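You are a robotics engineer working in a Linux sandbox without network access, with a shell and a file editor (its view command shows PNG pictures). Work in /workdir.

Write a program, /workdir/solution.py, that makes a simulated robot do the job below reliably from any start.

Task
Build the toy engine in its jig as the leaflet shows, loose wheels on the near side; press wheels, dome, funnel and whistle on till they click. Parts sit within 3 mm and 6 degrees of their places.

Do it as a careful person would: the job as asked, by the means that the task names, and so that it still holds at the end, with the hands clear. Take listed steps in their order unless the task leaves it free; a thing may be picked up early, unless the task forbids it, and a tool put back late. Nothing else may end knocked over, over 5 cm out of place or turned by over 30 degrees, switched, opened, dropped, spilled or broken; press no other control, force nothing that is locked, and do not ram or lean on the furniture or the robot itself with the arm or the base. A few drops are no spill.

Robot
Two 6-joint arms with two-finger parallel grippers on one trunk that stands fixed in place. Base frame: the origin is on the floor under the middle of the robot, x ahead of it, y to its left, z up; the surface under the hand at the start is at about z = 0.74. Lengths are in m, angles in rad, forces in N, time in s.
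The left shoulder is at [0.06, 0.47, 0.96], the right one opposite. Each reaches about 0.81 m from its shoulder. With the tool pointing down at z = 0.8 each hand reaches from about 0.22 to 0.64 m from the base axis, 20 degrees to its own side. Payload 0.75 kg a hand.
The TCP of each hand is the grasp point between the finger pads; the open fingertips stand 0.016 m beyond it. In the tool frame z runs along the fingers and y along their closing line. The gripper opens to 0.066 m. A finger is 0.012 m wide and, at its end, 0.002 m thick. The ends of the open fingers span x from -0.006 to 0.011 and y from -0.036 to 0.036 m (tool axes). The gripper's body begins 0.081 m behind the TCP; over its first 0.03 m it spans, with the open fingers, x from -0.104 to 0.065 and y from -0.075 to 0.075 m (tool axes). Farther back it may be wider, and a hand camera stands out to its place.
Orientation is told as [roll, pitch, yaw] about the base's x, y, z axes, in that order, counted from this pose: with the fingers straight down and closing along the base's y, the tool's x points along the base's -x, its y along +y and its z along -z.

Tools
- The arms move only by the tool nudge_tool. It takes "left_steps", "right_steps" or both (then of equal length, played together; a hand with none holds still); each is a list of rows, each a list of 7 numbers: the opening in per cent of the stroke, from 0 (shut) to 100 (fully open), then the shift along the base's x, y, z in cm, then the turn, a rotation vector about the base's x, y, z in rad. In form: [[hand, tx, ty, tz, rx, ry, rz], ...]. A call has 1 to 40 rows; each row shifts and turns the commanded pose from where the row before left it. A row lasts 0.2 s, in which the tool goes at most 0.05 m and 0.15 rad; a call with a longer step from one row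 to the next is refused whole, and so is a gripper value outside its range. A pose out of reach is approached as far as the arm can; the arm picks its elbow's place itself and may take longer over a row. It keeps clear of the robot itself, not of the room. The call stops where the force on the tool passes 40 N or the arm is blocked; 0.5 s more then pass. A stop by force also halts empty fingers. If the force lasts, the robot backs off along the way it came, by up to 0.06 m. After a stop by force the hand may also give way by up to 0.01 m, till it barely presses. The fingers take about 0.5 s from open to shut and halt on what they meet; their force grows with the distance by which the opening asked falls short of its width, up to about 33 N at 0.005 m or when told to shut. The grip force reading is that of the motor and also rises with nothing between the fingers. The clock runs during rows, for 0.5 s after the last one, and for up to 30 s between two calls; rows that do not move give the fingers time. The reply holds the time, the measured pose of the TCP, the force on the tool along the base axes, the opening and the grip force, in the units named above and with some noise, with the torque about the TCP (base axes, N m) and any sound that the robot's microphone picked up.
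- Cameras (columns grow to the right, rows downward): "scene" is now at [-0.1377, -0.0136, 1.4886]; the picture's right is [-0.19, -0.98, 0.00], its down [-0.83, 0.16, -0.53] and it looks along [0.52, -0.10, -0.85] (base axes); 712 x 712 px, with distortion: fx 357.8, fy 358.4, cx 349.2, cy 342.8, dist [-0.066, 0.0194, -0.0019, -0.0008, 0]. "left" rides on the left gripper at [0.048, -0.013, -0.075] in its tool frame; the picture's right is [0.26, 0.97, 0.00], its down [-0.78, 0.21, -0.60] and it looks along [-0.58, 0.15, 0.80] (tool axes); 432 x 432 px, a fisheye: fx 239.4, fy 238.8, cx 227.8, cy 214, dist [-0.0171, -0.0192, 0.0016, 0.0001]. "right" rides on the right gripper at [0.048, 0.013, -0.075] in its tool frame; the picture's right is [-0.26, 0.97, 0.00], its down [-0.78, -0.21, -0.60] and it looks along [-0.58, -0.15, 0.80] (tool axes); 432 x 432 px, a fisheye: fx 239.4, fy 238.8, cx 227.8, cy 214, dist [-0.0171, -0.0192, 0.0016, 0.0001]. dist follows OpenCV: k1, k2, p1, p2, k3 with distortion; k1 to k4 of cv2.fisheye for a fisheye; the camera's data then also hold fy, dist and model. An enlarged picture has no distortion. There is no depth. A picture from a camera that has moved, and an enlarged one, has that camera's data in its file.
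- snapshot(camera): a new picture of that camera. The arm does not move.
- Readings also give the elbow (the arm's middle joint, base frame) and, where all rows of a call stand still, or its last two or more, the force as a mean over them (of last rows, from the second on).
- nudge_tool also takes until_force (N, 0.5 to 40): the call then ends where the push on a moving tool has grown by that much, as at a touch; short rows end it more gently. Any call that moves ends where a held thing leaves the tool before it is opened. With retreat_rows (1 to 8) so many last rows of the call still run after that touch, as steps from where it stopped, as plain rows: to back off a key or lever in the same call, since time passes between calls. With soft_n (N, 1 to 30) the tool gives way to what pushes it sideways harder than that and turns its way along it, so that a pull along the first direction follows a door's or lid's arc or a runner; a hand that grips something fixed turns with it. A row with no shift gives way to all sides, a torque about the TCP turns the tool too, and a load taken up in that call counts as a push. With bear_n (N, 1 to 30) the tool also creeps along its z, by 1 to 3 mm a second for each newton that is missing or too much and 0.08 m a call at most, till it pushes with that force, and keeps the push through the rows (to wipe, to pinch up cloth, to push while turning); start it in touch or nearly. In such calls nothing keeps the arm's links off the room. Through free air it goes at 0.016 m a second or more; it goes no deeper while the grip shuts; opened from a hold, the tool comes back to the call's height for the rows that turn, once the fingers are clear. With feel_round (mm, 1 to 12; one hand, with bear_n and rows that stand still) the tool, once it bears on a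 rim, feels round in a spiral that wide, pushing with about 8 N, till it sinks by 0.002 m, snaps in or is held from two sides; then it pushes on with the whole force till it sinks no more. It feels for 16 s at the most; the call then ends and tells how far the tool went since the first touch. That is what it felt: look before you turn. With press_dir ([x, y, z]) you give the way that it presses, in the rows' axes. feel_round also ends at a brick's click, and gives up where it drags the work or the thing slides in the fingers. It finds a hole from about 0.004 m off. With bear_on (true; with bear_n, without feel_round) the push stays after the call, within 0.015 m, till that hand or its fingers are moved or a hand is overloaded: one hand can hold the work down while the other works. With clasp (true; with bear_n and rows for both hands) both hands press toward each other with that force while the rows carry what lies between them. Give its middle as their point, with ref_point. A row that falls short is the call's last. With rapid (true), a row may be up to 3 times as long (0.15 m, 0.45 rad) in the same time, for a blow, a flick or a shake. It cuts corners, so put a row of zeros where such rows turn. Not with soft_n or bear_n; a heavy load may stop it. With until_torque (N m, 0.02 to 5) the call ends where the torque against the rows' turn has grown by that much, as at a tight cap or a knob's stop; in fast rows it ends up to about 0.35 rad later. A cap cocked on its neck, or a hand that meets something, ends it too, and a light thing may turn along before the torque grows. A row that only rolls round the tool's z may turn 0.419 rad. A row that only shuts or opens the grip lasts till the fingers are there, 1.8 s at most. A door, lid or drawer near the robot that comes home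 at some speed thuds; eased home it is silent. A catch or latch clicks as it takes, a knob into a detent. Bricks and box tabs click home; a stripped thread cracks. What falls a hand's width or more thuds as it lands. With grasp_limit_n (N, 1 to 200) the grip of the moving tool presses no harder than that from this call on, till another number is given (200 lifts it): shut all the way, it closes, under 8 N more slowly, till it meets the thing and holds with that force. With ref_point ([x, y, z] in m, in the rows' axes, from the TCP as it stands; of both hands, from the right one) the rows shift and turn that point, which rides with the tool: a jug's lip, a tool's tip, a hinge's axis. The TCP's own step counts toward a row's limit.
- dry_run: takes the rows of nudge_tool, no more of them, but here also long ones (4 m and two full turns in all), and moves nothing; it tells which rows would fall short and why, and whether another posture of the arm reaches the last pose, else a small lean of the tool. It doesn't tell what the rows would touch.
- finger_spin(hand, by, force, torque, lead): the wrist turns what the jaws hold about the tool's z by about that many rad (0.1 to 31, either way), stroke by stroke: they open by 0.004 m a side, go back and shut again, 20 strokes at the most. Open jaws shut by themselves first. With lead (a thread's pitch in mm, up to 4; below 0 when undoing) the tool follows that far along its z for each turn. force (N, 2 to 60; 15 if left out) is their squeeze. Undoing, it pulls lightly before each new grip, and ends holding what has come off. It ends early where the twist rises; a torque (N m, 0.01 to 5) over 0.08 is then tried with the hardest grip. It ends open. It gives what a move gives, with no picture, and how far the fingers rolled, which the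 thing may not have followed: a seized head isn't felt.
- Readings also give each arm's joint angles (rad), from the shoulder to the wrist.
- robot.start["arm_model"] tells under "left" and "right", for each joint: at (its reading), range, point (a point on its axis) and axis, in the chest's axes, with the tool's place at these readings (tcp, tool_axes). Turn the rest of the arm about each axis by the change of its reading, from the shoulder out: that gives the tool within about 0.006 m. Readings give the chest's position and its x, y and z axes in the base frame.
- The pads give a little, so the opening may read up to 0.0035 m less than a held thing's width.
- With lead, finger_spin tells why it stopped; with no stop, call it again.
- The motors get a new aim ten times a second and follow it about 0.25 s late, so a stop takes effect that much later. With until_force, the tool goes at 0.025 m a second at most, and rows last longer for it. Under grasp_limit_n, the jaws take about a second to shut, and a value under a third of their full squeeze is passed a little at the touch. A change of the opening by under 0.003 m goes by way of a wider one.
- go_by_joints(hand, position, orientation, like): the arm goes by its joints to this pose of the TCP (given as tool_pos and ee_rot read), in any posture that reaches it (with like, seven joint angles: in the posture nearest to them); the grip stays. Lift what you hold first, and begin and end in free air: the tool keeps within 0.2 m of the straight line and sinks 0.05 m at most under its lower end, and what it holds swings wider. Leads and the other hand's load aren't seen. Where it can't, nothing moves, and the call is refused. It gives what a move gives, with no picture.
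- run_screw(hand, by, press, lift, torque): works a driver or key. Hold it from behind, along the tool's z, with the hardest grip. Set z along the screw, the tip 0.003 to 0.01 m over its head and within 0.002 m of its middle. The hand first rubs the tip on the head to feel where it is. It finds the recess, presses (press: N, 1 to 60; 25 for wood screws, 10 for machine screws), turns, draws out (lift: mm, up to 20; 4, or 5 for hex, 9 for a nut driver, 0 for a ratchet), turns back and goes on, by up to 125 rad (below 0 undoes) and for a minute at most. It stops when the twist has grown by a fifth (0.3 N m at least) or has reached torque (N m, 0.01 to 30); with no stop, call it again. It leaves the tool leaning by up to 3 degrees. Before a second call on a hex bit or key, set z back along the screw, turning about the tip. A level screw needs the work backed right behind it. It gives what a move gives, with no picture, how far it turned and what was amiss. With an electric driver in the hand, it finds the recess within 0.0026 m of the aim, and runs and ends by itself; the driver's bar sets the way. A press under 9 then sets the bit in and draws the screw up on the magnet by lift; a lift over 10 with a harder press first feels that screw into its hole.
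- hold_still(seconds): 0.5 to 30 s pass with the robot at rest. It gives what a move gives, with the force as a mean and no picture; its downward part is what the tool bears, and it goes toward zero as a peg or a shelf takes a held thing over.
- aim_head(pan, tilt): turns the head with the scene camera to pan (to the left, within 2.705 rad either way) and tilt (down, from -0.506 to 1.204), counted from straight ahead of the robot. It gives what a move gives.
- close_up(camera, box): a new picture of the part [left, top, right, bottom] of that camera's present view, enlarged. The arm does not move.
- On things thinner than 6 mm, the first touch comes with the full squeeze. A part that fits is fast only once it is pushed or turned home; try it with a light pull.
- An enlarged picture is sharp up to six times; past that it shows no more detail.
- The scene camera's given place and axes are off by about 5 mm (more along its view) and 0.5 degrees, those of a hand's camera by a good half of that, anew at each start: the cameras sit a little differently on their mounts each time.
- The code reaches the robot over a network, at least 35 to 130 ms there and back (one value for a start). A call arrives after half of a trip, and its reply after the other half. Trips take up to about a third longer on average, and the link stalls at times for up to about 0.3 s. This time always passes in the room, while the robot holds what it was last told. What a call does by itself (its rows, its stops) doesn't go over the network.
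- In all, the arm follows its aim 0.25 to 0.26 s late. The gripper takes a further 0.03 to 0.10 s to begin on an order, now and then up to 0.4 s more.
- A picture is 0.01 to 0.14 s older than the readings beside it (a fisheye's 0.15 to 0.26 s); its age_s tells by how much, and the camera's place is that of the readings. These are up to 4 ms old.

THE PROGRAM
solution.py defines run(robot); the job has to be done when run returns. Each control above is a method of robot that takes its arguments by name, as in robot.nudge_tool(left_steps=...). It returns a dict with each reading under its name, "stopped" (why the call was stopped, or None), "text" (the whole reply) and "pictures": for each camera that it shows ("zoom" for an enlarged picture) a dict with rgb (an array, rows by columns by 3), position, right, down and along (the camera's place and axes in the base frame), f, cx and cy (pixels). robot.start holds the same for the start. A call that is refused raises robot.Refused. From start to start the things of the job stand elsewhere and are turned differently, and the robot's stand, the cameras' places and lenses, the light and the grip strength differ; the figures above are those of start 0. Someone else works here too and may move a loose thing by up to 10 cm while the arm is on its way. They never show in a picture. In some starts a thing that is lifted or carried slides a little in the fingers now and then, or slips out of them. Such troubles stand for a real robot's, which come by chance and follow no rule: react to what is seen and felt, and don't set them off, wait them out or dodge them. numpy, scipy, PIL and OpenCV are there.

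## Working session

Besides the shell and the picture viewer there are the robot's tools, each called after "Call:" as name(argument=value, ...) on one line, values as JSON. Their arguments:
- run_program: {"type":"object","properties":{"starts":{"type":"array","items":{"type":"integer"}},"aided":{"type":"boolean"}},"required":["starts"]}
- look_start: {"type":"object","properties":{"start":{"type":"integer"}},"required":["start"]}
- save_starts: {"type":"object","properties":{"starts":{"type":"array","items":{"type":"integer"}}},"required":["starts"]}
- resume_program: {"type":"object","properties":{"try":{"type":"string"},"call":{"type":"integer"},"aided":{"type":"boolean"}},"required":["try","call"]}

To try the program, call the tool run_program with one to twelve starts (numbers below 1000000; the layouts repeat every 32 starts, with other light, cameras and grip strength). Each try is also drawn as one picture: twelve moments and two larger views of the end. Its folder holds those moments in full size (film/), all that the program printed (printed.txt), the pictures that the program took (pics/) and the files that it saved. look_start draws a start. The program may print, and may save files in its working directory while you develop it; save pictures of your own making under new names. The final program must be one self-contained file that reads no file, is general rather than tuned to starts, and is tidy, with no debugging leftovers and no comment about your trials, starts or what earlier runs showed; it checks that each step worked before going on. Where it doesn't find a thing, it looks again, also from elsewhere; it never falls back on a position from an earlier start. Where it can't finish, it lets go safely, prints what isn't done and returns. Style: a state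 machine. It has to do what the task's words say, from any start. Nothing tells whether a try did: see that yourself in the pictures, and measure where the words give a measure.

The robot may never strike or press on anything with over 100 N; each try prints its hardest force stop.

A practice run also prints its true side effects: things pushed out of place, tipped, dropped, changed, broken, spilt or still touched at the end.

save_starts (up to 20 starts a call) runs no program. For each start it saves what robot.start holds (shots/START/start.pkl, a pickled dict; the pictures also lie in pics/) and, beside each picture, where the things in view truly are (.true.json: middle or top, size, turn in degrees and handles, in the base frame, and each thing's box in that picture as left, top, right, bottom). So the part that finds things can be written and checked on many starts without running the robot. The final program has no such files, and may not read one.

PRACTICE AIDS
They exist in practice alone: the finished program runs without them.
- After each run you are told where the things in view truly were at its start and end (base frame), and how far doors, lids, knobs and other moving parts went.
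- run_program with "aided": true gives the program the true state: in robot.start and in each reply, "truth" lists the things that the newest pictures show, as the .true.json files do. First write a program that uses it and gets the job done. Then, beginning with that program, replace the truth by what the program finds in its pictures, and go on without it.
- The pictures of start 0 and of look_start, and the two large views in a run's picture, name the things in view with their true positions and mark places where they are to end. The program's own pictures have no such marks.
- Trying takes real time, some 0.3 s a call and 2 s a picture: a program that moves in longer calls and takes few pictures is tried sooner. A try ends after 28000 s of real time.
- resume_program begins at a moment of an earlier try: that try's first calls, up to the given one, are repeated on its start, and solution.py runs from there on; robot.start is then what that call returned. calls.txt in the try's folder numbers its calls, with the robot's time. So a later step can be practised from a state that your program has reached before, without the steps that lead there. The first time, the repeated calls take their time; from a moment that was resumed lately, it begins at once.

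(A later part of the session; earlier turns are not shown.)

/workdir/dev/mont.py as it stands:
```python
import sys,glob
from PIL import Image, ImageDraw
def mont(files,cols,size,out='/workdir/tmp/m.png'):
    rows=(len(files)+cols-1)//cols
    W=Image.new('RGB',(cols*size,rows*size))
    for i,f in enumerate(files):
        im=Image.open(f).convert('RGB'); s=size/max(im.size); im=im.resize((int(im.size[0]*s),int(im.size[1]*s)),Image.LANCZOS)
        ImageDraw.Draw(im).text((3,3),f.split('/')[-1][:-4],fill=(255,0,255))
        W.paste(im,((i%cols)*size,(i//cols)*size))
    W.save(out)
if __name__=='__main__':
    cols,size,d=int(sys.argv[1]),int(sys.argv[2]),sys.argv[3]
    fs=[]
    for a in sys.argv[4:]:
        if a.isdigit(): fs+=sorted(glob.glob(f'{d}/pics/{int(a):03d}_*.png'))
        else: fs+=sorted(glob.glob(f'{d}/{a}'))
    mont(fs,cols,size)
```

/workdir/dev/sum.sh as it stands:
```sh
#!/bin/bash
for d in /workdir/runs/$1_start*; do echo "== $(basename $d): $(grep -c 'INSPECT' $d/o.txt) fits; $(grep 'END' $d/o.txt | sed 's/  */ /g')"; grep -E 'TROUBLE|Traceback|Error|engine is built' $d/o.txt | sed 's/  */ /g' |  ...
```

```bash
cd /workdir; for s in 9 4 13 15 5 7; do echo == $s; grep -E 'RELEASE|TROUBLE|TRUE' runs/044_start$s/o.txt | sed 's/  */ /g; s/\[ /[/g; s/np.float64//g' | cut -c1-190; done
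```

```text
== 9
 203 RELEASE l 7 [-1.2 1.5 1.2] lag [-8.1 -1.3 -2.2] (428, 773, 89) (429, 774, 90) > (430, 775, 84) jump [0.1 -0.5 -0.6]
 222 RELEASE l 6 [0.5 0.8 2.6] lag [-8. -1.8 -2.2] (428, 775, 89) (428, 776, 88) > (429, 775, 85) jump [0.5 -1.2 0.8]
 239 RELEASE l 4 [1.2 0.9 3.2] lag [-4.8 -1.5 -1.3] (428, 776, 89) (429, 777, 89) > (430, 775, 85) jump [-0.3 0. -0.5]
 254 RELEASE l 5 [0.5 0.4 1.6] lag [-6. 0. -4.8] (428, 776, 90)
 258 TRUE the axle at +52 mm [(array([44., 14., 0.]), 0, -133.0)]
 259 TROUBLE the axle at +52 mm does not show in its place
 329 RELEASE l 5 [0.3 2.6 1.1] lag [-5.9 -4.1 1. ] (428, 774, 90) (428, 774, 91) > (428, 773, 91) jump [-0.5 0.4 -1.4]
 348 RELEASE l 6 [-0. 1.4 2.4] lag [-7.4 -1.7 -2.4] (428, 775, 90) (428, 776, 90) > (428, 773, 90) jump [-0.1 -0.9 0.2]
 364 RELEASE l 5 [-0.7 0.7 2.8] lag [-4.8 -1.9 -0.3] (428, 775, 90) (428, 775, 90) > (428, 774, 90) jump [-1.5 -0.3 -1.7]
 379 RELEASE l 5 [-0.6 0.5 2.8] lag [-4.8 -1.5 -1.3] (428, 776, 90)
 384 TRUE the axle at +52 mm [(array([0., 8., 0.]), 90, 90.0)]
 455 RELEASE r 5 [-0.2 -0.2 1.8] lag [-5.4 0.1 -1.6] (428, 774, 88) (428, 774, 88) > (428, 774, 88) jump [-0.1 0.1 -0.1]
 473 RELEASE r 5 [-0.4 -0.6 2.1] lag [-5.1 0.1 -0.8] (428, 774, 89) (428, 774, 89) > (429, 774, 88) jump [-0.1 -0.1 -0.2]
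 491 RELEASE r 5 [-0.1 -0.5 2.5] lag [-5.5 1.4 -1. ] (428, 775, 89) (428, 775, 89) > (429, 774, 86) jump [-0.2 -0.1 0. ]
 502 RELEASE r 4 [0.2 0.1 2.9] lag [-3.8 -0.4 -0.4] (428, 775, 88)
 507 TRUE the axle at +0 mm [(array([1., 8., 1.]), 87, -103.0)]
 569 RELEASE r 7 [-1.4 -0.3 2.4] lag [-8.1 1. -0.6] (428, 773, 89) (428, 773, 90) > (428, 773, 89) jump [-0.1 -0.4 -0.1]
 586 RELEASE r 5 [-0.5 -0.2 2.5] lag [-5.1 0.5 -2.6] (428, 774, 89) (429, 775, 89) > (430, 775, 83) jump [-0.3 0.3 0.4]
 593 TROUBLE the axle is not in the fingers as it was
 666 RELEASE r 8 [-1.8 -1.1 2.1] lag [-9.6 2.4 -2.8] (428, 774, 90) (428, 774, 90) > (428, 774, 88) jump [-0.1 -0.1 -0.2]
 682 RELEASE r 4 [0.6 -1.1 2.6] lag [-4.2 1.7 -0.2] (428, 776, 89) (428, 776, 90) > (428, 774, 88) jump [-1.8 1.8 0. ]
 697 RELEASE r 4 [1.5 -0.8 2.2] lag [-5.3 2.4 -0.7] (428, 776, 89) (428, 776, 89) > (428, 774, 88) jump [0.1 0.1 -0.4]
 711 RELEASE r 5 [0.6 -0.2 2.3] lag [-6. 0. -0.4] (428, 776, 90)
 715 TRUE the axle at +52 mm [(array([0., 8., 1.]), 88, -82.0)]
 771 RELEASE r 5 [-0.4 -0.4 2.2] lag [-5.2 0.7 -1.5] (428, 774, 88) (428, 775, 88) > (429, 774, 87) jump [-0.4 -0.7 -1.3]
 786 RELEASE r 4 [0.2 0.2 1.9] lag [-3.8 -0.7 0.8] (428, 774, 88) (428, 774, 88) > (428, 774, 88) jump [0. 0. -0.1]
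 802 RELEASE r 4 [0.6 0.7 2.4] lag [-4.2 -2.5 -0.3] (428, 775, 89) (429, 775, 89) > (429, 774, 87) jump [0.6 -3.1 -1.3]
 816 RELEASE r 4 [0.7 1.8 3.2] lag [-4.3 -5.7 -3.3] (428, 776, 89)
 821 TRUE the axle at +0 mm [(array([1., 8., 1.]), 87, -89.0)]
1045 TROUBLE there is no way to fit the axle at -52 mm
1055 TROUBLE there is no way to fit the axle at -52 mm
1055 TROUBLE there is no way to fit the axle at -52 mm
== 4
 199 RELEASE r 6 [-1.6 -1.1 2.1] lag [-5.9 3.2 0.1] (428, 775, 89) (428, 775, 89) > (428, 774, 88) jump [-0.7 -0.7 -1.4]
 214 RELEASE r 4 [2.7 -1. 2.6] lag [-6.3 2.3 -3.1] (429, 777, 87) (429, 777, 87) > (484, 773, 0) jump [-0.2 1.3 1.1]
 214 TROUBLE fell
 285 RELEASE r 6 [-0.7 -1.2 2.3] lag [-6.9 1.9 -0.2] (428, 775, 88) (428, 774, 88) > (429, 774, 88) jump [-0.1 0.1 -1.1]
 302 RELEASE r 6 [-0.9 -1.2 2.8] lag [-6.8 2.6 -1.3] (428, 775, 89) (429, 776, 89) > (493, 773, 0) jump [-0.7 -0.1 -1.2]
 302 TROUBLE fell
 376 RELEASE r 5 [-0.4 -0.9 2.3] lag [-5.3 2.1 0.5] (428, 775, 88) (428, 774, 88) > (428, 774, 88) jump [0.1 -0.1 -0.1]
 389 RELEASE r 4 [0.7 -0.7 2.7] lag [-4.5 1.5 -1.4] (428, 775, 88) (428, 775, 88) > (430, 775, 85) jump [0. -0.4 -0.3]
 406 RELEASE r 5 [-0.1 -0.9 2.2] lag [-5.5 2. -0.1] (428, 774, 89) (428, 774, 89) > (428, 774, 88) jump [0.1 -0.1 -0.1]
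 418 RELEASE r 5 [-0.1 -1.3 1.9] lag [-5.5 2. -0.7] (428, 774, 89)
 422 TRUE the axle at +52 mm [(array([-8., 2., 1.]), 87, -75.0)]
 489 RELEASE l 4 [0.8 0.9 1. ] lag [-4.2 -1.8 2. ] (428, 773, 89) (428, 773, 90) > (428, 773, 89) jump [-2. -0.1 -1.5]
 505 RELEASE l 6 [0.6 1.6 2.4] lag [-8.2 -2.4 -1.7] (428, 775, 89) (428, 776, 89) > (430, 775, 85) jump [-0.9 -0.8 -0.5]
 522 RELEASE l 6 [-0.3 1.6 1.4] lag [-7.2 -1.3 -2.7] (428, 775, 89) (428, 775, 89) > (429, 774, 86) jump [-0.9 -0.8 0.5]
 538 RELEASE l 7 [-2.4 1.3 2.4] lag [-7.1 -3.3 0.8] (428, 777, 91)
 542 TRUE the axle at +0 mm [(array([52., 4., 0.]), 0, -89.0)]
 635 RELEASE r 5 [-0.9 -0.7 2.2] lag [-4.7 1.2 -0. ] (428, 774, 89) (428, 773, 89) > (429, 774, 88) jump [-0.7 0.4 -1.1]
 653 RELEASE r 6 [-1.2 -0.2 2.4] lag [-6.7 1.4 -1.4] (428, 774, 89) (429, 774, 89) > (429, 774, 86) jump [-0.2 0.2 -0.8]
 671 RELEASE r 6 [-2.2 -0.9 2.6] lag [-5.3 2.3 -3. ] (428, 775, 90) (428, 775, 90) > (429, 774, 88) jump [2.1 0.5 1.4]
 685 RELEASE r 5 [-0.8 -0.8 3.2] lag [-4.9 -0.7 -2. ] (431, 776, 91)
 689 TRUE the axle at -52 mm [(array([66., 3., 0.]), 0, 52.0)]
 741 TROUBLE the wheel at +0 mm does not line up with its axle
 825 RELEASE r 5 [-1.5 -0.6 2. ] lag [-4.1 1.7 0.5] (428, 774, 89) (428, 774, 89) > (429, 774, 88) jump [-0.7 0.1 -0.5]
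 840 RELEASE r 6 [-1.2 -0.3 2.3] lag [-6.2 0.8 -0.7] (428, 775, 89) (428, 774, 89) > (429, 774, 87) jump [0.1 0.2 0. ]
 856 RELEASE r 5 [-0. -0.9 1.7] lag [-5.6 2.8 2.1] (428, 775, 90) (428, 774, 90) > (429, 774, 87) jump [-0.9 -0.8 -1.5]
 870 RELEASE r 5 [0. -0.8 2.1] lag [-5.7 2.4 -0.1] (428, 776, 90)
 874 TRUE the axle at +52 mm [(array([-8., 1., 1.]), 86, 91.0)]
 924 RELEASE r 5 [-0.4 -0.4 2.3] lag [-5.2 0.8 -0.6] (428, 774, 88) (428, 774, 88) > (428, 773, 88) jump [-0.2 0.1 -0.2]
 940 RELEASE r 4 [0.7 -0.2 2.4] lag [-4.3 -0. -0.7] (428, 775, 89) (428, 775, 89) > (429, 774, 87) jump [-0.5 -0.5 -0.9]
 956 RELEASE r 4 [0.8 0.6 2.1] lag [-4.5 -2.1 0.1] (428, 774, 89) (428, 773, 89) > (429, 774, 88) jump [1.4 -1.1 -0.3]
 969 RELEASE r 4 [1.4 1.1 3.9] lag [-5.1 -4.4 -5.1] (428, 775, 89)
 972 TRUE the axle at +0 mm [(array([-6., 1., 2.]), 83, -80.0)]
1027 RELEASE r 6 [-0.8 -0.9 3.2] lag [-7. 1.6 -2.7] (428, 776, 88) (428, 776, 88) > (430, 775, 84) jump [0.1 0.1 -0.1]
1043 RELEASE r 5 [0.6 -0.2 2.6] lag [-6.1 -0.8 -0.8] (428, 775, 88) (429, 775, 88) > (429, 774, 86) jump [0.1 1. -0.6]
1058 RELEASE r 4 [1.5 0.9 3.2] lag [-5.2 -2.9 -2.6] (428, 775, 89) (429, 776, 89) > (497, 773, 0) jump [0.5 -0.9 -0.3]
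1058 TROUBLE fell
1126 RELEASE r 5 [-0.6 -0.6 2.7] lag [-4.9 1.9 -0.6] (428, 774, 89) (428, 774, 89) > (429, 774, 88) jump [0.2 -0.6 -0.5]
1141 RELEASE r 5 [-0.6 -0.7 2.4] lag [-4.9 2.2 -0.5] (428, 774, 90) (428, 774, 89) > (429, 774, 87) jump [-0.4 0.1 -1.2]
1156 RELEASE r 5 [-0.1 -0.2 2.6] lag [-5.4 1.5 -0.6] (428, 775, 90) (428, 774, 90) > (496, 773, 0) jump [-0.5 -0.5 -0.3]
1156 TROUBLE fell
== 13
 186 RELEASE l 5 [0.9 0.7 1.4] lag [-6.7 -1.2 -0.3] (428, 774, 89) (429, 774, 89) > (429, 775, 85) jump [0.2 -0.1 0.1]
 201 RELEASE l 4 [1.4 1.5 1.7] lag [-4.9 -2.9 1.5] (428, 775, 89) (428, 774, 89) > (429, 774, 87) jump [-0.7 0.9 -1.4]
 218 RELEASE l 5 [1. 2.3 2.7] lag [-6.6 -4.6 0.3] (428, 776, 89) (428, 777, 89) > (487, 773, 0) jump [0.1 0.1 0.1]
 218 TROUBLE fell
 295 RELEASE l 5 [0.1 1.5 1.9] lag [-5.7 -4.3 0.6] (428, 774, 89) (428, 774, 89) > (428, 774, 88) jump [-0.4 0.3 -0.7]
 311 RELEASE l 5 [0.6 1.1 2.4] lag [-6.2 -2.2 0.1] (428, 775, 89) (428, 775, 89) > (429, 774, 88) jump [0.3 0. 0.1]
 328 RELEASE l 5 [0. 1.4 1.9] lag [-5.6 -3.4 2.1] (428, 775, 89) (428, 774, 89) > (429, 774, 87) jump [0.2 0. 0. ]
 341 RELEASE l 5 [-0.3 0.8 2.9] lag [-5.3 -1.4 -1.5] (428, 776, 89)
 345 TRUE the axle at +52 mm [(array([-4., 2., 1.]), 88, 78.0)]
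 397 RELEASE l 5 [0.1 1.3 2.2] lag [-5.9 -3.9 1. ] (428, 774, 89) (428, 774, 89) > (428, 774, 88) jump [0.2 0.5 0.3]
 415 RELEASE l 5 [0.9 1. 0.6] lag [-6.7 -2.3 -0.2] (428, 773, 89) (428, 774, 89) > (428, 774, 88) jump [0.2 0.4 0.2]
 432 RELEASE l 5 [2.3 0.8 2.8] lag [-8. -3. -1.2] (431, 775, 89) (431, 776, 89) > (496, 773, 0) jump [0.1 0.4 0.2]
 432 TROUBLE fell
 495 RELEASE r 5 [-0.2 -0.9 2. ] lag [-5.3 2.6 -0.5] (428, 774, 88) (428, 774, 88) > (429, 774, 87) jump [-0.9 -1.6 -2. ]
 512 RELEASE r 5 [0.5 0. 2.8] lag [-6. -0.2 -1.7] (428, 775, 89) (429, 776, 89) > (430, 775, 83) jump [-1. -0.5 -0.9]
 529 RELEASE r 4 [0.7 0.3 2.2] lag [-4.2 -2.2 0.7] (428, 775, 89) (428, 774, 89) > (428, 773, 89) jump [-0.2 0. -0.2]
 542 RELEASE r 4 [0.4 1.5 2.9] lag [-3.9 -4.3 -1.1] (428, 775, 89)
 547 TRUE the axle at +0 mm [(array([-4., 2., 2.]), 85, -90.0)]
 612 RELEASE l 5 [-0.4 0.2 2.4] lag [-5.3 -1.3 -1.6] (429, 773, 89) (429, 773, 89) > (429, 774, 86) jump [0. 1.1 0.1]
 629 RELEASE l 7 [-1.2 2.1 1.2] lag [-8.5 -4.4 4.1] (428, 773, 90) (428, 773, 90) > (428, 774, 88) jump [0.2 0.8 0.2]
 651 RELEASE l 4 [2.9 1. 2.4] lag [-6.6 -3. -2.7] (433, 774, 90) (433, 774, 90) > (433, 774, 89) jump [-0.2 0.4 -0.1]
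 664 RELEASE l 4 [1.1 0.8 0.5] lag [-4.7 -2.1 4.8] (432, 774, 93)
 670 TRUE the axle at -52 mm [(array([65., -1., 0.]), 0, -40.0)]
 727 TROUBLE the wheel at +0 mm does not line up with its axle
 820 RELEASE r 5 [-0.7 -0.6 2.1] lag [-4.9 0.9 0.2] (428, 775, 89) (429, 774, 89) > (429, 774, 87) jump [0. -0.6 0.2]
 834 RELEASE r 4 [0.5 -0.6 1.3] lag [-4.1 1.9 2.3] (428, 774, 88) (428, 774, 89) > (429, 774, 88) jump [0.1 -0.2 -0.8]
 850 RELEASE r 5 [0.4 -0.6 2.2] lag [-6. 1.7 0.4] (428, 775, 89) (428, 775, 89) > (429, 775, 85) jump [0. -0.5 -0.2]
 865 RELEASE r 6 [-0.4 -1.1 2. ] lag [-7.1 4.2 0.6] (428, 775, 89)
 869 TRUE the axle at +52 mm [(array([-5., 2., 1.]), 88, 84.0)]
 954 RELEASE l 5 [1. 1.1 1.8] lag [-6.6 -2.2 1. ] (428, 774, 89) (428, 773, 89) > (428, 773, 88) jump [0.2 0.3 0.3]
 969 RELEASE l 5 [1.8 0.8 2.7] lag [-7.4 -2.6 -1.1] (428, 775, 89) (428, 775, 89) > (428, 774, 88) jump [-0.1 0.6 0.3]
 986 RELEASE l 6 [-0.7 1.4 2. ] lag [-7. -3.4 -0.8] (428, 774, 89) (428, 775, 90) > (429, 774, 87) jump [0. 0.5 -0.1]
1000 RELEASE l 5 [1.6 0.4 2.4] lag [-7.2 -1.8 -3.4] (428, 775, 90)
1004 TRUE the axle at +0 mm [(array([-3., 2., 2.]), 84, -89.0)]
1066 RELEASE r 5 [0.3 -0.4 2.5] lag [-6. 0. -1.8] (428, 774, 88) (428, 774, 88) > (429, 774, 88) jump [0.2 -0.4 -0.5]
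1083 RELEASE r 6 [-0.9 -0.9 2.7] lag [-6.8 1.5 -0.4] (428, 774, 89) (428, 775, 89) > (429, 774, 87) jump [-0.5 0.9 -0.5]
1099 RELEASE r 5 [-0.2 -0.8 1.9] lag [-5.4 2. 0.5] (428, 774, 89) (428, 773, 89) > (428, 773, 89) jump [0. 0.1 -0.1]
1112 RELEASE r 6 [-0.5 -0.7 2. ] lag [-7.2 1.2 0.1] (428, 774, 89)
1116 TRUE the axle at -52 mm [(array([-4., 2., 1.]), 88, -87.0)]
1172 TROUBLE the wheel at +0 mm does not line up with its axle
1191 TROUBLE the wheel does not lie as it was set down
== 15
 252 RELEASE l 5 [-0.2 1. 1.7] lag [-5.3 -1.7 0.5] (478, 774, 89) (478, 774, 89) > (478, 773, 88) jump [-0.7 0. -0.1]
 266 RELEASE l 4 [0.3 0.8 2. ] lag [-3.8 -1.6 1.5] (478, 774, 89) (478, 774, 89) > (478, 774, 88) jump [-0.3 -1.3 -0.7]
 285 RELEASE l 7 [-1.2 1.6 2.1] lag [-8.4 -3.7 -0.3] (478, 775, 89) (479, 775, 89) > (543, 773, 0) jump [0.6 -0.3 -0.3]
 285 TROUBLE fell
 354 RELEASE l 4 [0.2 1. 2.4] lag [-3.6 -2.1 1.1] (478, 774, 89) (478, 774, 90) > (478, 774, 88) jump [-0.2 -0.3 -0.1]
 370 RELEASE l 5 [-0.3 0.7 2.6] lag [-5.2 -2.2 -0.1] (478, 775, 89) (478, 774, 89) > (479, 774, 88) jump [-0.2 0.1 -1. ]
 388 RELEASE l 6 [-0.3 -0. 3.3] lag [-7.2 0.8 -3.2] (479, 776, 89) (481, 777, 89) > (511, 779, 26) jump [1.2 2. -2. ]
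 388 TROUBLE fell
 504 RELEASE l 5 [-0.8 0.9 2.5] lag [-4.7 -2.8 -0.5] (478, 775, 90) (478, 775, 90) > (478, 774, 90) jump [-1.1 -1.1 0. ]
 520 RELEASE l 4 [0.6 0.5 2.3] lag [-4.2 -0.7 -0.7] (478, 775, 90) (478, 775, 89) > (478, 774, 90) jump [-0.1 -1.2 -0.3]
 536 RELEASE l 5 [-0.2 -0.6 2.7] lag [-5.4 2.6 -2.6] (478, 775, 89) (478, 774, 89) > (478, 773, 90) jump [-0.1 0.1 -0.5]
 550 RELEASE l 4 [-0.8 -1.3 2.9] lag [-3. 4.7 -5.7] (479, 775, 90)
 554 TRUE the axle at +52 mm [(array([-4., 2., 0.]), 90, 90.0)]
 614 RELEASE l 5 [-1. 1. 1.6] lag [-4.5 -2.9 3.1] (478, 774, 89) (478, 774, 89) > (478, 773, 88) jump [-0.5 0.8 -1.8]
 633 RELEASE l 7 [-0.8 1.5 3. ] lag [-8.9 -4. -2.1] (478, 775, 89) (478, 776, 89) > (480, 775, 85) jump [-0.1 -0.3 0. ]
 649 RELEASE l 4 [1. 1.2 1.6] lag [-4.5 -2.7 1.9] (478, 774, 89) (478, 774, 89) > (478, 774, 88) jump [-1.3 -0.6 -0.8]
 664 RELEASE l 5 [-0.1 2.1 2.1] lag [-5.3 -3.9 1.1] (478, 775, 90)
 668 TRUE the axle at +0 mm [(array([-4., 1., 0.]), 89, 97.0)]
 670 TROUBLE there is no way to fit the axle at -52 mm
 680 TROUBLE there is no way to fit the axle at -52 mm
 680 TROUBLE there is no way to fit the axle at -52 mm
== 5
 148 TROUBLE the axle is not where it was
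 209 RELEASE l 5 [-0.1 1.4 2.1] lag [-5.5 -3.9 0.5] (428, 774, 89) (428, 774, 89) > (429, 774, 87) jump [0. 0. 0.]
 224 RELEASE l 5 [0.5 1. 2.4] lag [-6. -2.3 -0.7] (428, 775, 89) (428, 774, 89) > (429, 774, 88) jump [-0.4 -0.4 -0.4]
 238 RELEASE l 5 [0.7 0.9 2.8] lag [-6.3 -1.7 -1.8] (428, 776, 89) (428, 776, 89) > (430, 775, 85) jump [0.7 -0.4 0.5]
 253 RELEASE l 5 [1.7 1. 2.9] lag [-7.2 -2.9 -1.6] (428, 777, 90)
 258 TRUE the axle at +52 mm [(array([4., -13., 0.]), 89, -89.0)]
 310 RELEASE l 4 [0.8 2. 2.5] lag [-4.3 -3.2 0.6] (428, 775, 89) (428, 775, 89) > (428, 774, 88) jump [-0.3 0.3 -1.2]
 326 RELEASE l 5 [-0.2 0.8 2.4] lag [-5.3 -0.5 -1.1] (428, 774, 89) (428, 773, 89) > (428, 773, 89) jump [0.1 -0.2 0.2]
 344 RELEASE l 5 [0.2 1.4 2.5] lag [-5.7 -2.3 -0.4] (428, 774, 89) (428, 775, 89) > (429, 774, 87) jump [0.1 -0.2 0.1]
 358 RELEASE l 5 [0.1 1. 3. ] lag [-6.1 -2.2 -2.7] (428, 776, 90)
 362 TRUE the axle at +0 mm [(array([6., -13., 1.]), 86, 71.0)]
 414 RELEASE l 6 [-0.1 1.1 2.5] lag [-7.3 -2.8 -1.9] (428, 774, 89) (428, 774, 89) > (429, 774, 88) jump [0.1 -0.1 0.1]
 432 RELEASE l 6 [-1. 1.4 2.1] lag [-6.5 -2.6 -1.5] (428, 774, 89) (428, 774, 89) > (428, 773, 90) jump [-0.1 -0.2 0.2]
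 450 RELEASE l 6 [-0.4 1.9 1.3] lag [-7. -3. -0.4] (428, 773, 90) (428, 773, 89) > (428, 773, 89) jump [-0.4 -2.3 0. ]
 465 RELEASE l 6 [-2.1 1.2 1.8] lag [-5.6 -4. 0.5] (428, 774, 90)
 469 TRUE the axle at -52 mm [(array([5., -11., 0.]), 89, -87.0)]
 525 TROUBLE the wheel at +0 mm does not line up with its axle
 610 RELEASE l 4 [1. 0.9 2.1] lag [-4.5 -2. 0.5] (428, 774, 89) (428, 774, 89) > (428, 774, 88) jump [0. 0.5 -0.3]
 625 RELEASE l 5 [-0.1 0.7 3.2] lag [-5.7 -0.5 -2.9] (428, 775, 89) (428, 775, 89) > (429, 774, 86) jump [0. 0. 0.]
 640 RELEASE l 4 [0.4 -0. 2. ] lag [-4. 0.4 0.5] (428, 775, 89) (428, 775, 89) > (428, 774, 88) jump [0. 0.5 -0.5]
 654 RELEASE l 5 [0.1 -1.1 4.2] lag [-5.5 4.7 -4.8] (428, 776, 88)
 658 TRUE the axle at +52 mm [(array([70., -18., 0.]), 0, -153.0)]
 660 TROUBLE the axle at +52 mm does not show in its place
 724 RELEASE l 6 [-0.4 1.2 2.3] lag [-7.4 -4. -0.9] (428, 774, 89) (428, 775, 90) > (428, 774, 88) jump [0.1 0.2 -0.7]
 738 RELEASE l 4 [0.7 0.4 2.5] lag [-4.2 -0.8 -0.3] (428, 775, 88) (428, 774, 89) > (429, 774, 88) jump [-0.5 -0.5 -0.7]
 754 RELEASE l 5 [-0.5 -0.4 2.9] lag [-5.1 2.2 -1.4] (428, 775, 88) (428, 775, 88) > (429, 774, 86) jump [0.1 0. -0.3]
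 768 RELEASE l 4 [0.1 -1.6 3.5] lag [-3.7 5.3 -3.5] (428, 776, 89)
 772 TRUE the axle at +52 mm [(array([5., -11., 2.]), 85, 93.0)]
 824 RELEASE l 5 [1. 1.1 2.8] lag [-6.6 -3.4 -2.2] (428, 775, 89) (428, 775, 90) > (497, 773, 0) jump [0.2 0.1 0.2]
 824 TROUBLE fell
 890 RELEASE l 4 [0.2 1.2 1.2] lag [-3.8 -2.5 2.4] (428, 774, 89) (428, 773, 90) > (428, 773, 90) jump [0.2 -0.1 0.1]
 907 RELEASE l 6 [0.2 1.2 1.7] lag [-7.6 -1.9 -1.7] (428, 774, 89) (428, 774, 89) > (428, 774, 88) jump [0. -0.5 0.5]
 924 RELEASE l 6 [-0.1 1. 2.7] lag [-7.6 -2.5 -0.4] (428, 774, 89) (428, 773, 89) > (428, 774, 88) jump [0.2 0.1 0.2]
 938 RELEASE l 5 [-0.4 0.6 2.3] lag [-5.1 -1.3 -0.3] (428, 774, 89)
 942 TRUE the axle at +0 mm [(array([4., -11., 1.]), 88, -93.0)]
 987 TRUE the wheel at +0 mm [(array([4., -13., -1.]), 90, 91.0)]
1042 TROUBLE the wheel at +52 mm does not line up with its axle
== 7
 198 RELEASE l 5 [-0. 0.6 3.1] lag [-5.7 -2.2 -2.9] (478, 775, 89) (478, 775, 89) > (479, 774, 87) jump [0. -0.2 0. ]
 216 RELEASE l 5 [-0.7 1.5 2.8] lag [-4.8 -2.8 -1. ] (478, 775, 89) (478, 775, 90) > (479, 774, 88) jump [-0.9 -1.4 -0.4]
 231 RELEASE l 4 [0.5 0.8 2.8] lag [-4. -2. -0.1] (478, 775, 89) (478, 775, 89) > (478, 774, 88) jump [-0.1 -0.5 -0.1]
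 244 RELEASE l 4 [0.9 0.6 3. ] lag [-4.4 -1.3 -1.4] (478, 776, 90)
 248 TRUE the axle at +52 mm [(array([68., 0., 0.]), 0, -78.0)]
 249 TROUBLE the axle at +52 mm does not show in its place
 318 RELEASE l 4 [0.4 1.3 2.6] lag [-4. -3.3 -0. ] (478, 775, 89) (478, 775, 90) > (479, 774, 87) jump [-1.1 0.9 -1.3]
 334 RELEASE l 5 [-0.4 1. 2.8] lag [-5.2 -2.2 -1.2] (478, 775, 89) (478, 775, 89) > (479, 774, 87) jump [-1.3 1.9 -1.9]
 349 RELEASE l 4 [0.6 1.8 2.9] lag [-4.3 -2.9 -0.3] (478, 775, 89) (478, 776, 89) > (480, 775, 84) jump [-0.1 -0.1 0. ]
 362 RELEASE l 5 [-0.3 1.2 3.2] lag [-5.3 -3.5 0.1] (478, 776, 89)
 366 TRUE the axle at +52 mm [(array([30., 0., 5.]), 39, -98.0)]
 367 TROUBLE the axle at +52 mm does not show in its place
 444 RELEASE l 4 [3.2 0.9 3. ] lag [-6.9 -2.6 -4.4] (481, 787, 112) (481, 787, 112) > (486, 789, 103) jump [-0.3 0.2 -0.1]
 453 TROUBLE the axle is not in the fingers as it was
 565 RELEASE l 4 [2. -0. 3.] lag [-5.6 1.8 -4.7] (499, 788, 100) (499, 788, 100) > (501, 787, 94) jump [-0.1 0. -0.2]
 572 TROUBLE the axle is not in the fingers as it was
 656 TROUBLE there is no way to fit the axle at +52 mm
```

```bash
cd /workdir && for s in 4 13 5; do echo == $s; grep -E -B42 'does not line up' runs/044_start$s/o.txt | grep -E 'bore|axle v|TROUBLE|settle|held' | sed 's/  */ /g; s/\[ /[/g' | cut -c1-130 | head -34; done
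```

```text
== 4
 660 held v95 0.82 0.83 0.83 n 139 True [0.1 -1.4 -0.1 12.2 52.1 15.5] gap 6.7
 663 settle n 3 [0.6 -1.2 0.1 1.8 -18.8 -1. ]
 674 settle n 3 [-0.4 1. 0.7 -2.5 -13.6 -2.4]
 677 held v97 0.20 0.74 0.74 n 131 True SLID [0.9 -1.2 0. 16.5 106.6 4. ] gap 6.3
 681 settle n 3 [2.3 -1.3 0.9 14. -29.2 6.5]
 690 axle v98 0.44/58 True tip [-31.9 -49.8 36.6] tilt 3.7
 702 settle n 0 [-0.1 1.1 0.3 -0.2 -3. 4. ]
 703 settle n 1 [-0.5 -0.1 -0.1 -3.1 8.1 1.3]
 714 held v101 0.95 n 45 True [0.1 -0. 0.5 -1.1 -1. -0.5] gap 43.0
 714 axle v102 0.15/431 False tip [-33. 1.8 33.4] tilt 0.2
 717 settle n 1 [1.3 0.7 0.2 2.4 0.6 -1.2]
 718 bore v104 0.06/133 False tip in wheel [-0.2 0.3 -10.7] in jig [-33. 1.8 33.4]
 721 bore v106 0.15/196 False tip in wheel [-0.5 -0.3 -7.7] in jig [-33. 1.8 33.4]
 723 bore v108 0.17/185 False tip in wheel [0.1 0.4 -3.5] in jig [-33. 1.8 33.4]
 725 bore v110 0.23/182 False tip in wheel [0.9 0. -2.6] in jig [-33. 1.8 33.4]
 728 bore v112 0.23/181 False tip in wheel [1.1 0.3 -2.2] in jig [-33. 1.8 33.4]
 730 bore v114 0.23/178 False tip in wheel [-0.2 -0.1 -2.3] in jig [-33. 1.8 33.4]
 732 bore v116 0.13/176 False tip in wheel [0.1 -0.5 -2.3] in jig [-33. 1.8 33.4]
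 734 bore v118 0.15/171 False tip in wheel [0.2 -0.5 -2.5] in jig [-33. 1.8 33.4]
 737 bore v120 0.17/176 False tip in wheel [0.2 -0.5 -2.5] in jig [-33. 1.8 33.4]
 739 bore v122 0.17/175 False tip in wheel [0.2 -0.5 -2.5] in jig [-33. 1.8 33.4]
 741 TROUBLE the wheel at +0 mm does not line up with its axle
== 13
 636 held v96 0.23 0.69 0.70 n 160 True SLID [-1.5 0.2 -0.9 -4.6 31. 5.4] gap 6.1
 640 settle n 3 [-0.3 -1. -0.4 5.1 -22.9 23.1]
 654 settle n 3 [-2.5 -1.1 -1.5 23.6 0.5 15.3]
 658 held v98 0.74 0.74 0.73 n 189 True [0.2 0.5 0.2 -5.1 3.1 -4.8] gap 6.7
 661 settle n 3 [2.1 -0.6 3.3 -7.2 -4.3 -5.2]
 671 axle v99 0.45/106 True tip [-32.6 -52.1 37. ] tilt 3.8
 685 settle n 0 [-0.7 -0.4 -1. -3.8 -3.3 -0.4]
 686 settle n 1 [0.9 -0.8 0.5 -2.8 -5.6 1.3]
 698 held v102 0.93 n 48 True [0.4 -0.1 0. -0. 6.8 -0.2] gap 42.9
 698 axle v103 0.24/373 False tip [-32.9 -0.9 37. ] tilt 4.7
 704 settle n 4 [-0.7 0.7 -0.7 4.9 2.3 -4.5]
 705 bore v105 0.12/228 False tip in wheel [-0.9 0.6 -8.8] in jig [-32.9 -0.9 37. ]
 707 bore v107 0.14/196 False tip in wheel [-0.9 -0.6 -5. ] in jig [-32.9 -0.9 37. ]
 709 bore v109 0.22/202 False tip in wheel [1.2 -0. -3.5] in jig [-32.9 -0.9 37. ]
 712 bore v111 0.16/190 False tip in wheel [1.1 -0.6 -1.6] in jig [-32.9 -0.9 37. ]
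 714 bore v113 0.11/204 False tip in wheel [-0.1 0.3 -1.9] in jig [-32.9 -0.9 37. ]
 716 bore v115 0.07/183 False tip in wheel [0.9 0.5 -2.9] in jig [-32.9 -0.9 37. ]
 719 bore v117 0.14/176 False tip in wheel [-1.4 0.6 -2.8] in jig [-32.9 -0.9 37. ]
 721 bore v119 0.09/163 False tip in wheel [-1.1 0.4 -2.2] in jig [-32.9 -0.9 37. ]
 723 bore v121 0.13/202 False tip in wheel [-0.5 0.2 -1.6] in jig [-32.9 -0.9 37. ]
 726 bore v123 0.10/202 False tip in wheel [0.1 0.3 -1.5] in jig [-32.9 -0.9 37. ]
 727 TROUBLE the wheel at +0 mm does not line up with its axle
1090 held v171 0.81 0.82 0.82 n 254 True [-0.5 0.4 -0.6 -1.8 1.5 -2. ] gap 6.5
1092 settle n 1 [-0.2 0.1 -0.3 -9.4 -7.4 -16.7]
1101 settle n 2 [-0.4 0.1 -0.5 -10.3 -9.5 -1.5]
1104 held v173 0.74 0.75 0.77 n 245 True [-0.6 0.4 -0.6 -2.2 0.4 -2.8] gap 6.4
1107 settle n 2 [-0.3 0.1 -0. 4. -11.3 -2. ]
1118 axle v174 0.75/105 True tip [-33.7 -52.4 34.7] tilt 2.4
1135 settle n 0 [-0.7 0.2 -1.4 -0.6 4.1 -2.5]
1136 settle n 1 [-0.5 -0.2 0.8 -1.1 -0.1 -2.3]
1146 held v177 0.97 n 43 True [-0.3 -0.1 0. 0.4 6.7 0.1] gap 41.0
1146 axle v178 0.16/369 False tip [-32.2 -0. 38.8] tilt 6.9
1149 settle n 1 [-0.1 -0.9 -0.2 0.4 1.1 -4.5]
1150 bore v180 0.20/204 False tip in wheel [-0.8 -0. -9.4] in jig [-32.2 -0. 38.8]
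== 5
 439 held v68 0.76 0.77 0.77 n 201 True [-0.7 0.6 -0.7 -1.6 28.9 -2. ] gap 6.4
 442 settle n 3 [-0.3 -0.3 -0.9 9.5 -26. 15.3]
 453 settle n 3 [-0.9 -0. 0.4 -3.6 6.6 -5.7]
 456 held v70 0.25 0.73 0.71 n 214 True SLID [-0.4 0.2 -0.9 12.2 69.6 -5.2] gap 6.4
 460 settle n 3 [0.7 0.2 0.3 3.3 -28.6 18.3]
 470 axle v71 0.70/99 True tip [-34.2 -51. 33.8] tilt 1.7
 484 settle n 0 [0.3 1. 0.3 1.5 -1. 0.5]
 486 settle n 2 [0.4 -0.5 -0.4 -4. -19.4 -1.2]
 498 held v74 0.97 n 43 True [-0.2 0. 0.2 0.3 4.4 0.3] gap 41.2
 498 axle v75 0.19/365 False tip [-33.2 -0.5 36.6] tilt 4.6
 501 settle n 1 [0.7 0.6 0.4 5.1 -1.5 -2.6]
 502 bore v77 0.15/204 False tip in wheel [0.5 0.2 -9.8] in jig [-33.2 -0.5 36.6]
 505 bore v79 0.13/167 False tip in wheel [-0.8 0.6 -6.2] in jig [-33.2 -0.5 36.6]
 507 bore v81 0.11/152 False tip in wheel [0.2 -0.1 -2.8] in jig [-33.2 -0.5 36.6]
 509 bore v83 0.08/159 False tip in wheel [0.1 0. -2.2] in jig [-33.2 -0.5 36.6]
 512 bore v85 0.13/174 False tip in wheel [0.2 0.3 -2. ] in jig [-33.2 -0.5 36.6]
 514 bore v87 0.08/191 False tip in wheel [-0.2 0.1 -1. ] in jig [-33.2 -0.5 36.6]
 517 bore v89 0.09/189 False tip in wheel [0.1 0.5 -1.8] in jig [-33.2 -0.5 36.6]
 519 bore v91 0.16/190 False tip in wheel [0.2 -1.2 -3.2] in jig [-33.2 -0.5 36.6]
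 522 bore v93 0.10/168 False tip in wheel [0.2 0.5 -2.8] in jig [-33.2 -0.5 36.6]
 524 bore v95 0.13/163 False tip in wheel [0.2 0.7 -2.5] in jig [-33.2 -0.5 36.6]
 525 TROUBLE the wheel at +0 mm does not line up with its axle
 958 settle n 0 [-1. 0.5 -0.4 -1.5 2.9 -2.1]
 958 settle n 1 [0.3 0.3 -0. 4.5 -9.1 -0.8]
 971 held v169 0.97 n 42 True [0.3 -0.2 0.6 -1.6 5.4 -1.2] gap 40.9
 971 axle v170 0.77/451 True tip [-33.2 1. 34.6] tilt 2.9
 974 settle n 1 [0.4 -0. 0.8 -1.2 -2.5 -7.6]
 975 bore v172 0.65/112 True tip in wheel [1. -0.1 -9.7] in jig [-33. 0.8 35.1]
 977 bore v174 0.58/169 True tip in wheel [0.1 0.8 -5.7] in jig [-33.2 1.1 35.2]
 980 bore v176 0.74/161 True tip in wheel [0.2 -0.1 -3.1] in jig [-33.3 1.2 35.2]
1003 settle n 0 [-0.5 0.5 -0.5 2.5 -0.4 -4. ]
1004 settle n 1 [-0.3 -0.1 -0.1 3. -3.3 -7.1]
1016 held v180 0.97 n 54 True [0.4 -0.2 0.5 -0. 6.5 0.1] gap 41.2
1016 axle v181 0.18/442 False tip [-32.7 52.6 37.8] tilt 6.1
```

```bash
cd /workdir && grep -E 'engine v|axle v|TRUE|review|survey|PLAN' runs/044_start5/o.txt | sed 's/  */ /g; s/\[ /[/g' | awk '$1>240 && $1<560' | cut -c1-120; ls runs/044_start5/ | grep -E '^v0[4-7]' | tr '\n' ' '
```

```text
 245 engine v43 0.84/189 [-0.6 -0.6 0.6]
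 258 TRUE the axle at +52 mm [(array([4., -13., 0.]), 89, -89.0)]
 259 engine v45 0.86/235 [-0.1 -0.4 0.4]
 259 axle v45 0.80/97 True tip [-33.9 51.5 34.3] tilt 2.1
 259 PLAN s165 [the axle at +0 mm] axle at [288. 377.] left lean 45>45 w 8.0 cost 1.0+1.2 FIT 2s
 267 locate axle v46 0.97/37 True [-0.2 -2.2 0.2 0. 0. 0. ]
 270 locate axle v47 0.96/52 True [0.2 0. 0.5 0. 0. 0. ]
 283 engine v48 0.91/309 [-0.7 -0.5 -0.1]
 286 engine v50 0.88/291 [-0.6 -0.5 -0.1]
 317 engine v52 0.81/158 [-0.2 0.3 0.5]
 333 engine v54 0.79/154 [-0.2 -0.4 0.4]
 350 engine v56 0.79/147 [-0.4 -0.3 0.6]
 362 TRUE the axle at +0 mm [(array([6., -13., 1.]), 86, 71.0)]
 363 engine v58 0.89/224 [-0.3 -0.4 0.3]
 363 axle v58 0.77/91 True tip [-33.2 -0.5 36.6] tilt 4.6
 363 PLAN s267 [the axle at -52 mm] axle at [492. 196.] left lean 45>45 w 8.0 cost 1.0+1.2 FIT 1s
 373 locate axle v59 0.86/35 True [1.4 -2.6 0. 0. 0. 0. ]
 376 locate axle v60 0.85/53 True [-0.4 0.1 0. 0. 0. 0. ]
 390 engine v61 0.89/296 [-0.4 -0.7 -0.5]
 393 engine v63 0.87/287 [-0.3 -0.6 -0.4]
 421 engine v65 0.81/157 [0.3 0.4 0.3]
 439 engine v67 0.81/154 [-0.1 0.2 0.4]
 456 engine v69 0.81/161 [1. 0. 0.2]
 469 TRUE the axle at -52 mm [(array([5., -11., 0.]), 89, -87.0)]
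 470 engine v71 0.91/188 [0. 0.9 0.1]
 470 axle v71 0.70/99 True tip [-34.2 -51. 33.8] tilt 1.7
 470 PLAN s370 [the wheel at +0 mm] wheel at [392. 376.] left lean 36>54 w 44.0 cost 0.6+2.1 FIT 0s
 498 engine v74 0.91/221 [-0.2 1.1 -0.2]
 498 axle v75 0.19/365 False tip [-33.2 -0.5 36.6] tilt 4.6
 550 axle v99 0.52/178 False tip [-33.2 -0.5 36.6] tilt 4.6
 550 axle v99 0.91/182 True tip [-34.5 -51.7 33.9] tilt 1.9
 550 axle v99 0.57/169 False tip [-33.9 51.5 34.3] tilt 2.1
 550 review: unsecured ['the axle at -52 mm']
 550 survey missing [] fallen []
 550 PLAN s450 [the axle at +52 mm] axle at [486. 111.] left lean 45>45 w 8.0 cost 1.0+1.2 FIT 2s
v040.jpg v041.jpg v042.jpg v043.jpg v044.jpg v045.jpg v046.jpg v047.jpg v048.jpg v049.jpg v050.jpg v051.jpg v052.jpg v053.jpg v054.jpg v055.jpg v056.jpg v057.jpg v058.jpg v059.jpg v060.jpg v061.jpg v062.jpg v063.jpg v064.jpg v065.jpg v066.jpg v067.jpg v068.jpg v069.jpg v070.jpg v071.jpg v072.jpg v073.jpg v074.jpg v075.jpg v077.jpg v079.jpg 
```

```bash
cd /workdir && python3 dev/mont.py 3 430 runs/044_start5 v048.jpg v052.jpg v058.jpg v061.jpg v063.jpg v065.jpg v067.jpg v071.jpg v074.jpg
```

```text
(no output)
```

View /workdir/tmp/m.png

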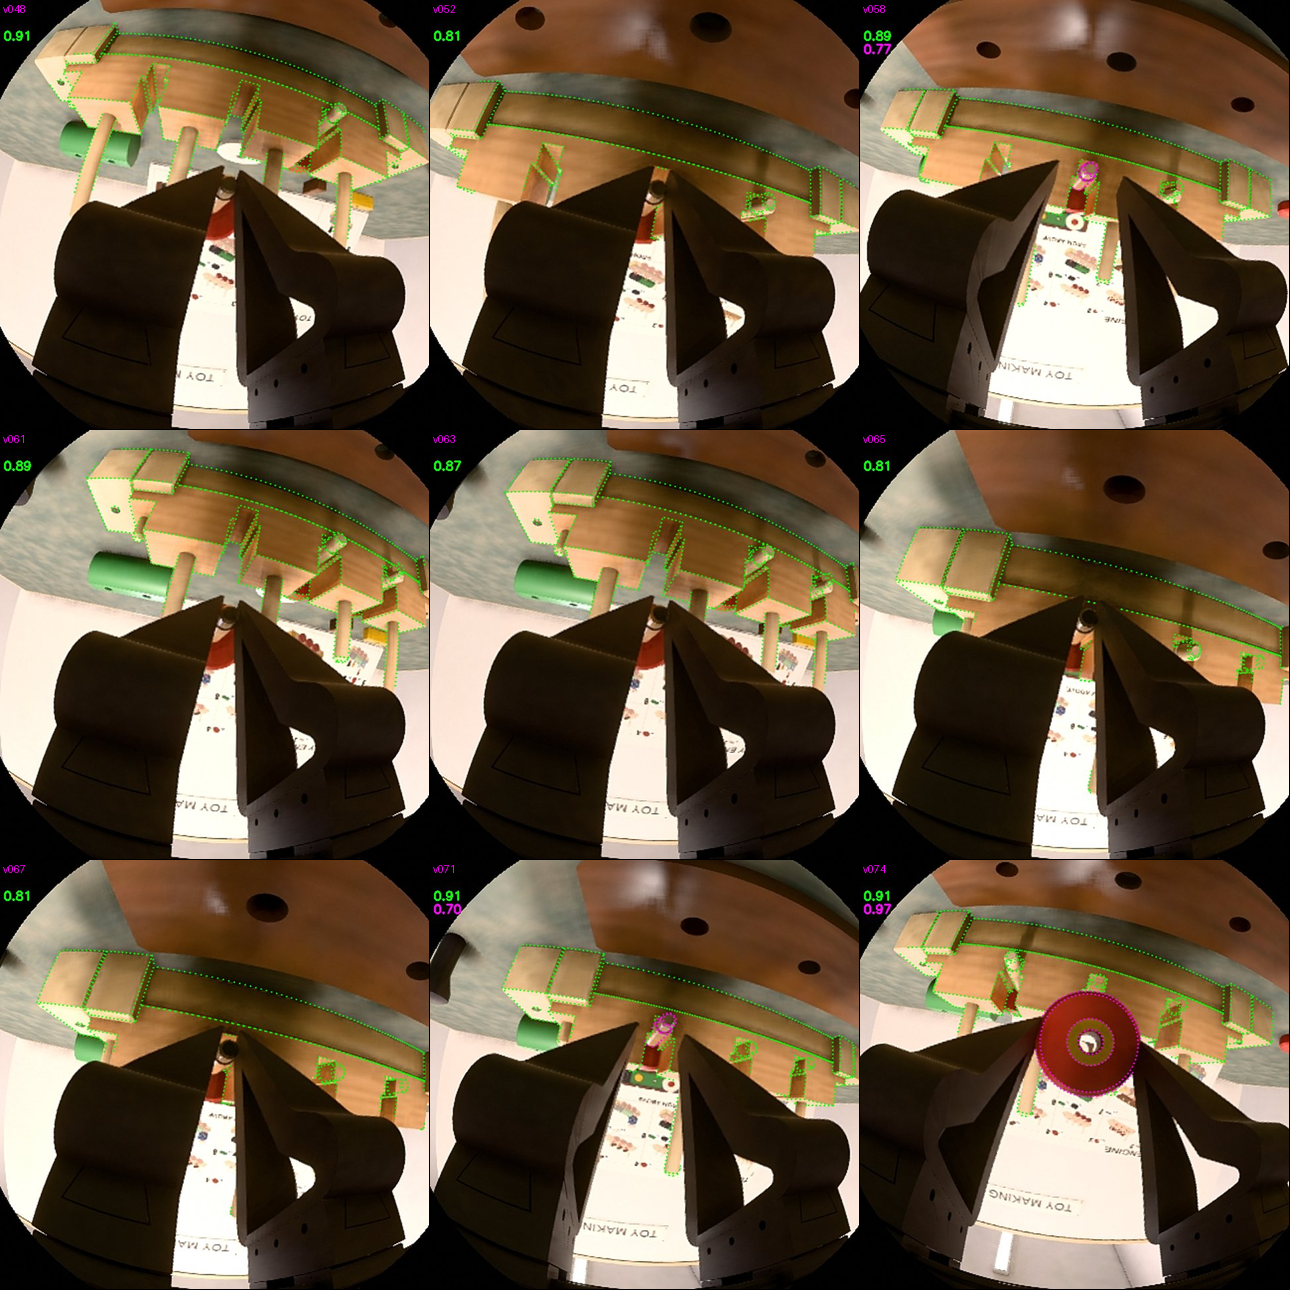

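```bash
cd /workdir && ls tmp | head -60; ls pics | head; ls runs | head -20
```

```text
Ts.pkl
a.txt
b.txt
col.pkl
colc.pkl
e.py
fing.pkl
fing3.pkl
h_skills_old.py
jigfits.pkl
jigpos.py
lay.py
m.png
m1.png
mon.sh
mon.txt
prof.py
src_042
src_old
t.py
why.py
why2.py
why3.py
why4.py
002_start0
003_start1
004_start0
005_start0
006_start0
006_start1
006_start10
006_start2
006_start5
006_start8
007_start0
007_start1
008_start0
009_start0
010_start0
011_start0
011_start1
012_start1
012_start3
012_start4
```

```bash
cd /workdir && ls runs/002_start0/pics | head -40; cat > solution.py <<'EOF'
import numpy as np
def run(robot):
    for box in ([330,40,600,310],[380,60,500,180],[470,100,590,220]):
        robot.close_up(camera='scene',box=box)
EOF
```

```text
003_zoom.png
004_zoom.png
005_zoom.png
006_zoom.png
007_zoom.png
008_zoom.png
```

View /workdir/start0/pics/000_scene.png

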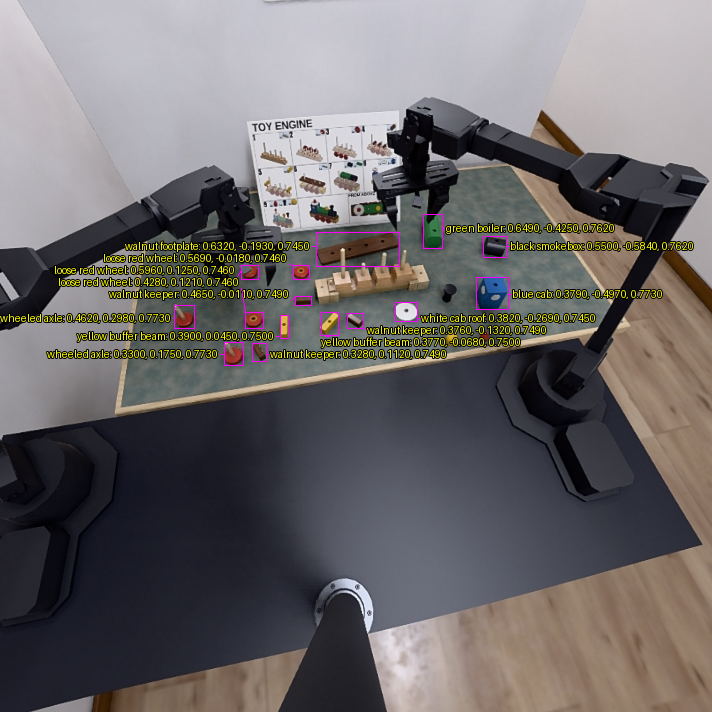

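```bash
cd /workdir && python3 dev/mont.py 2 640 runs/002_start0/pics 003_zoom.png 004_zoom.png 005_zoom.png 006_zoom.png
```

```text
(no output)
```

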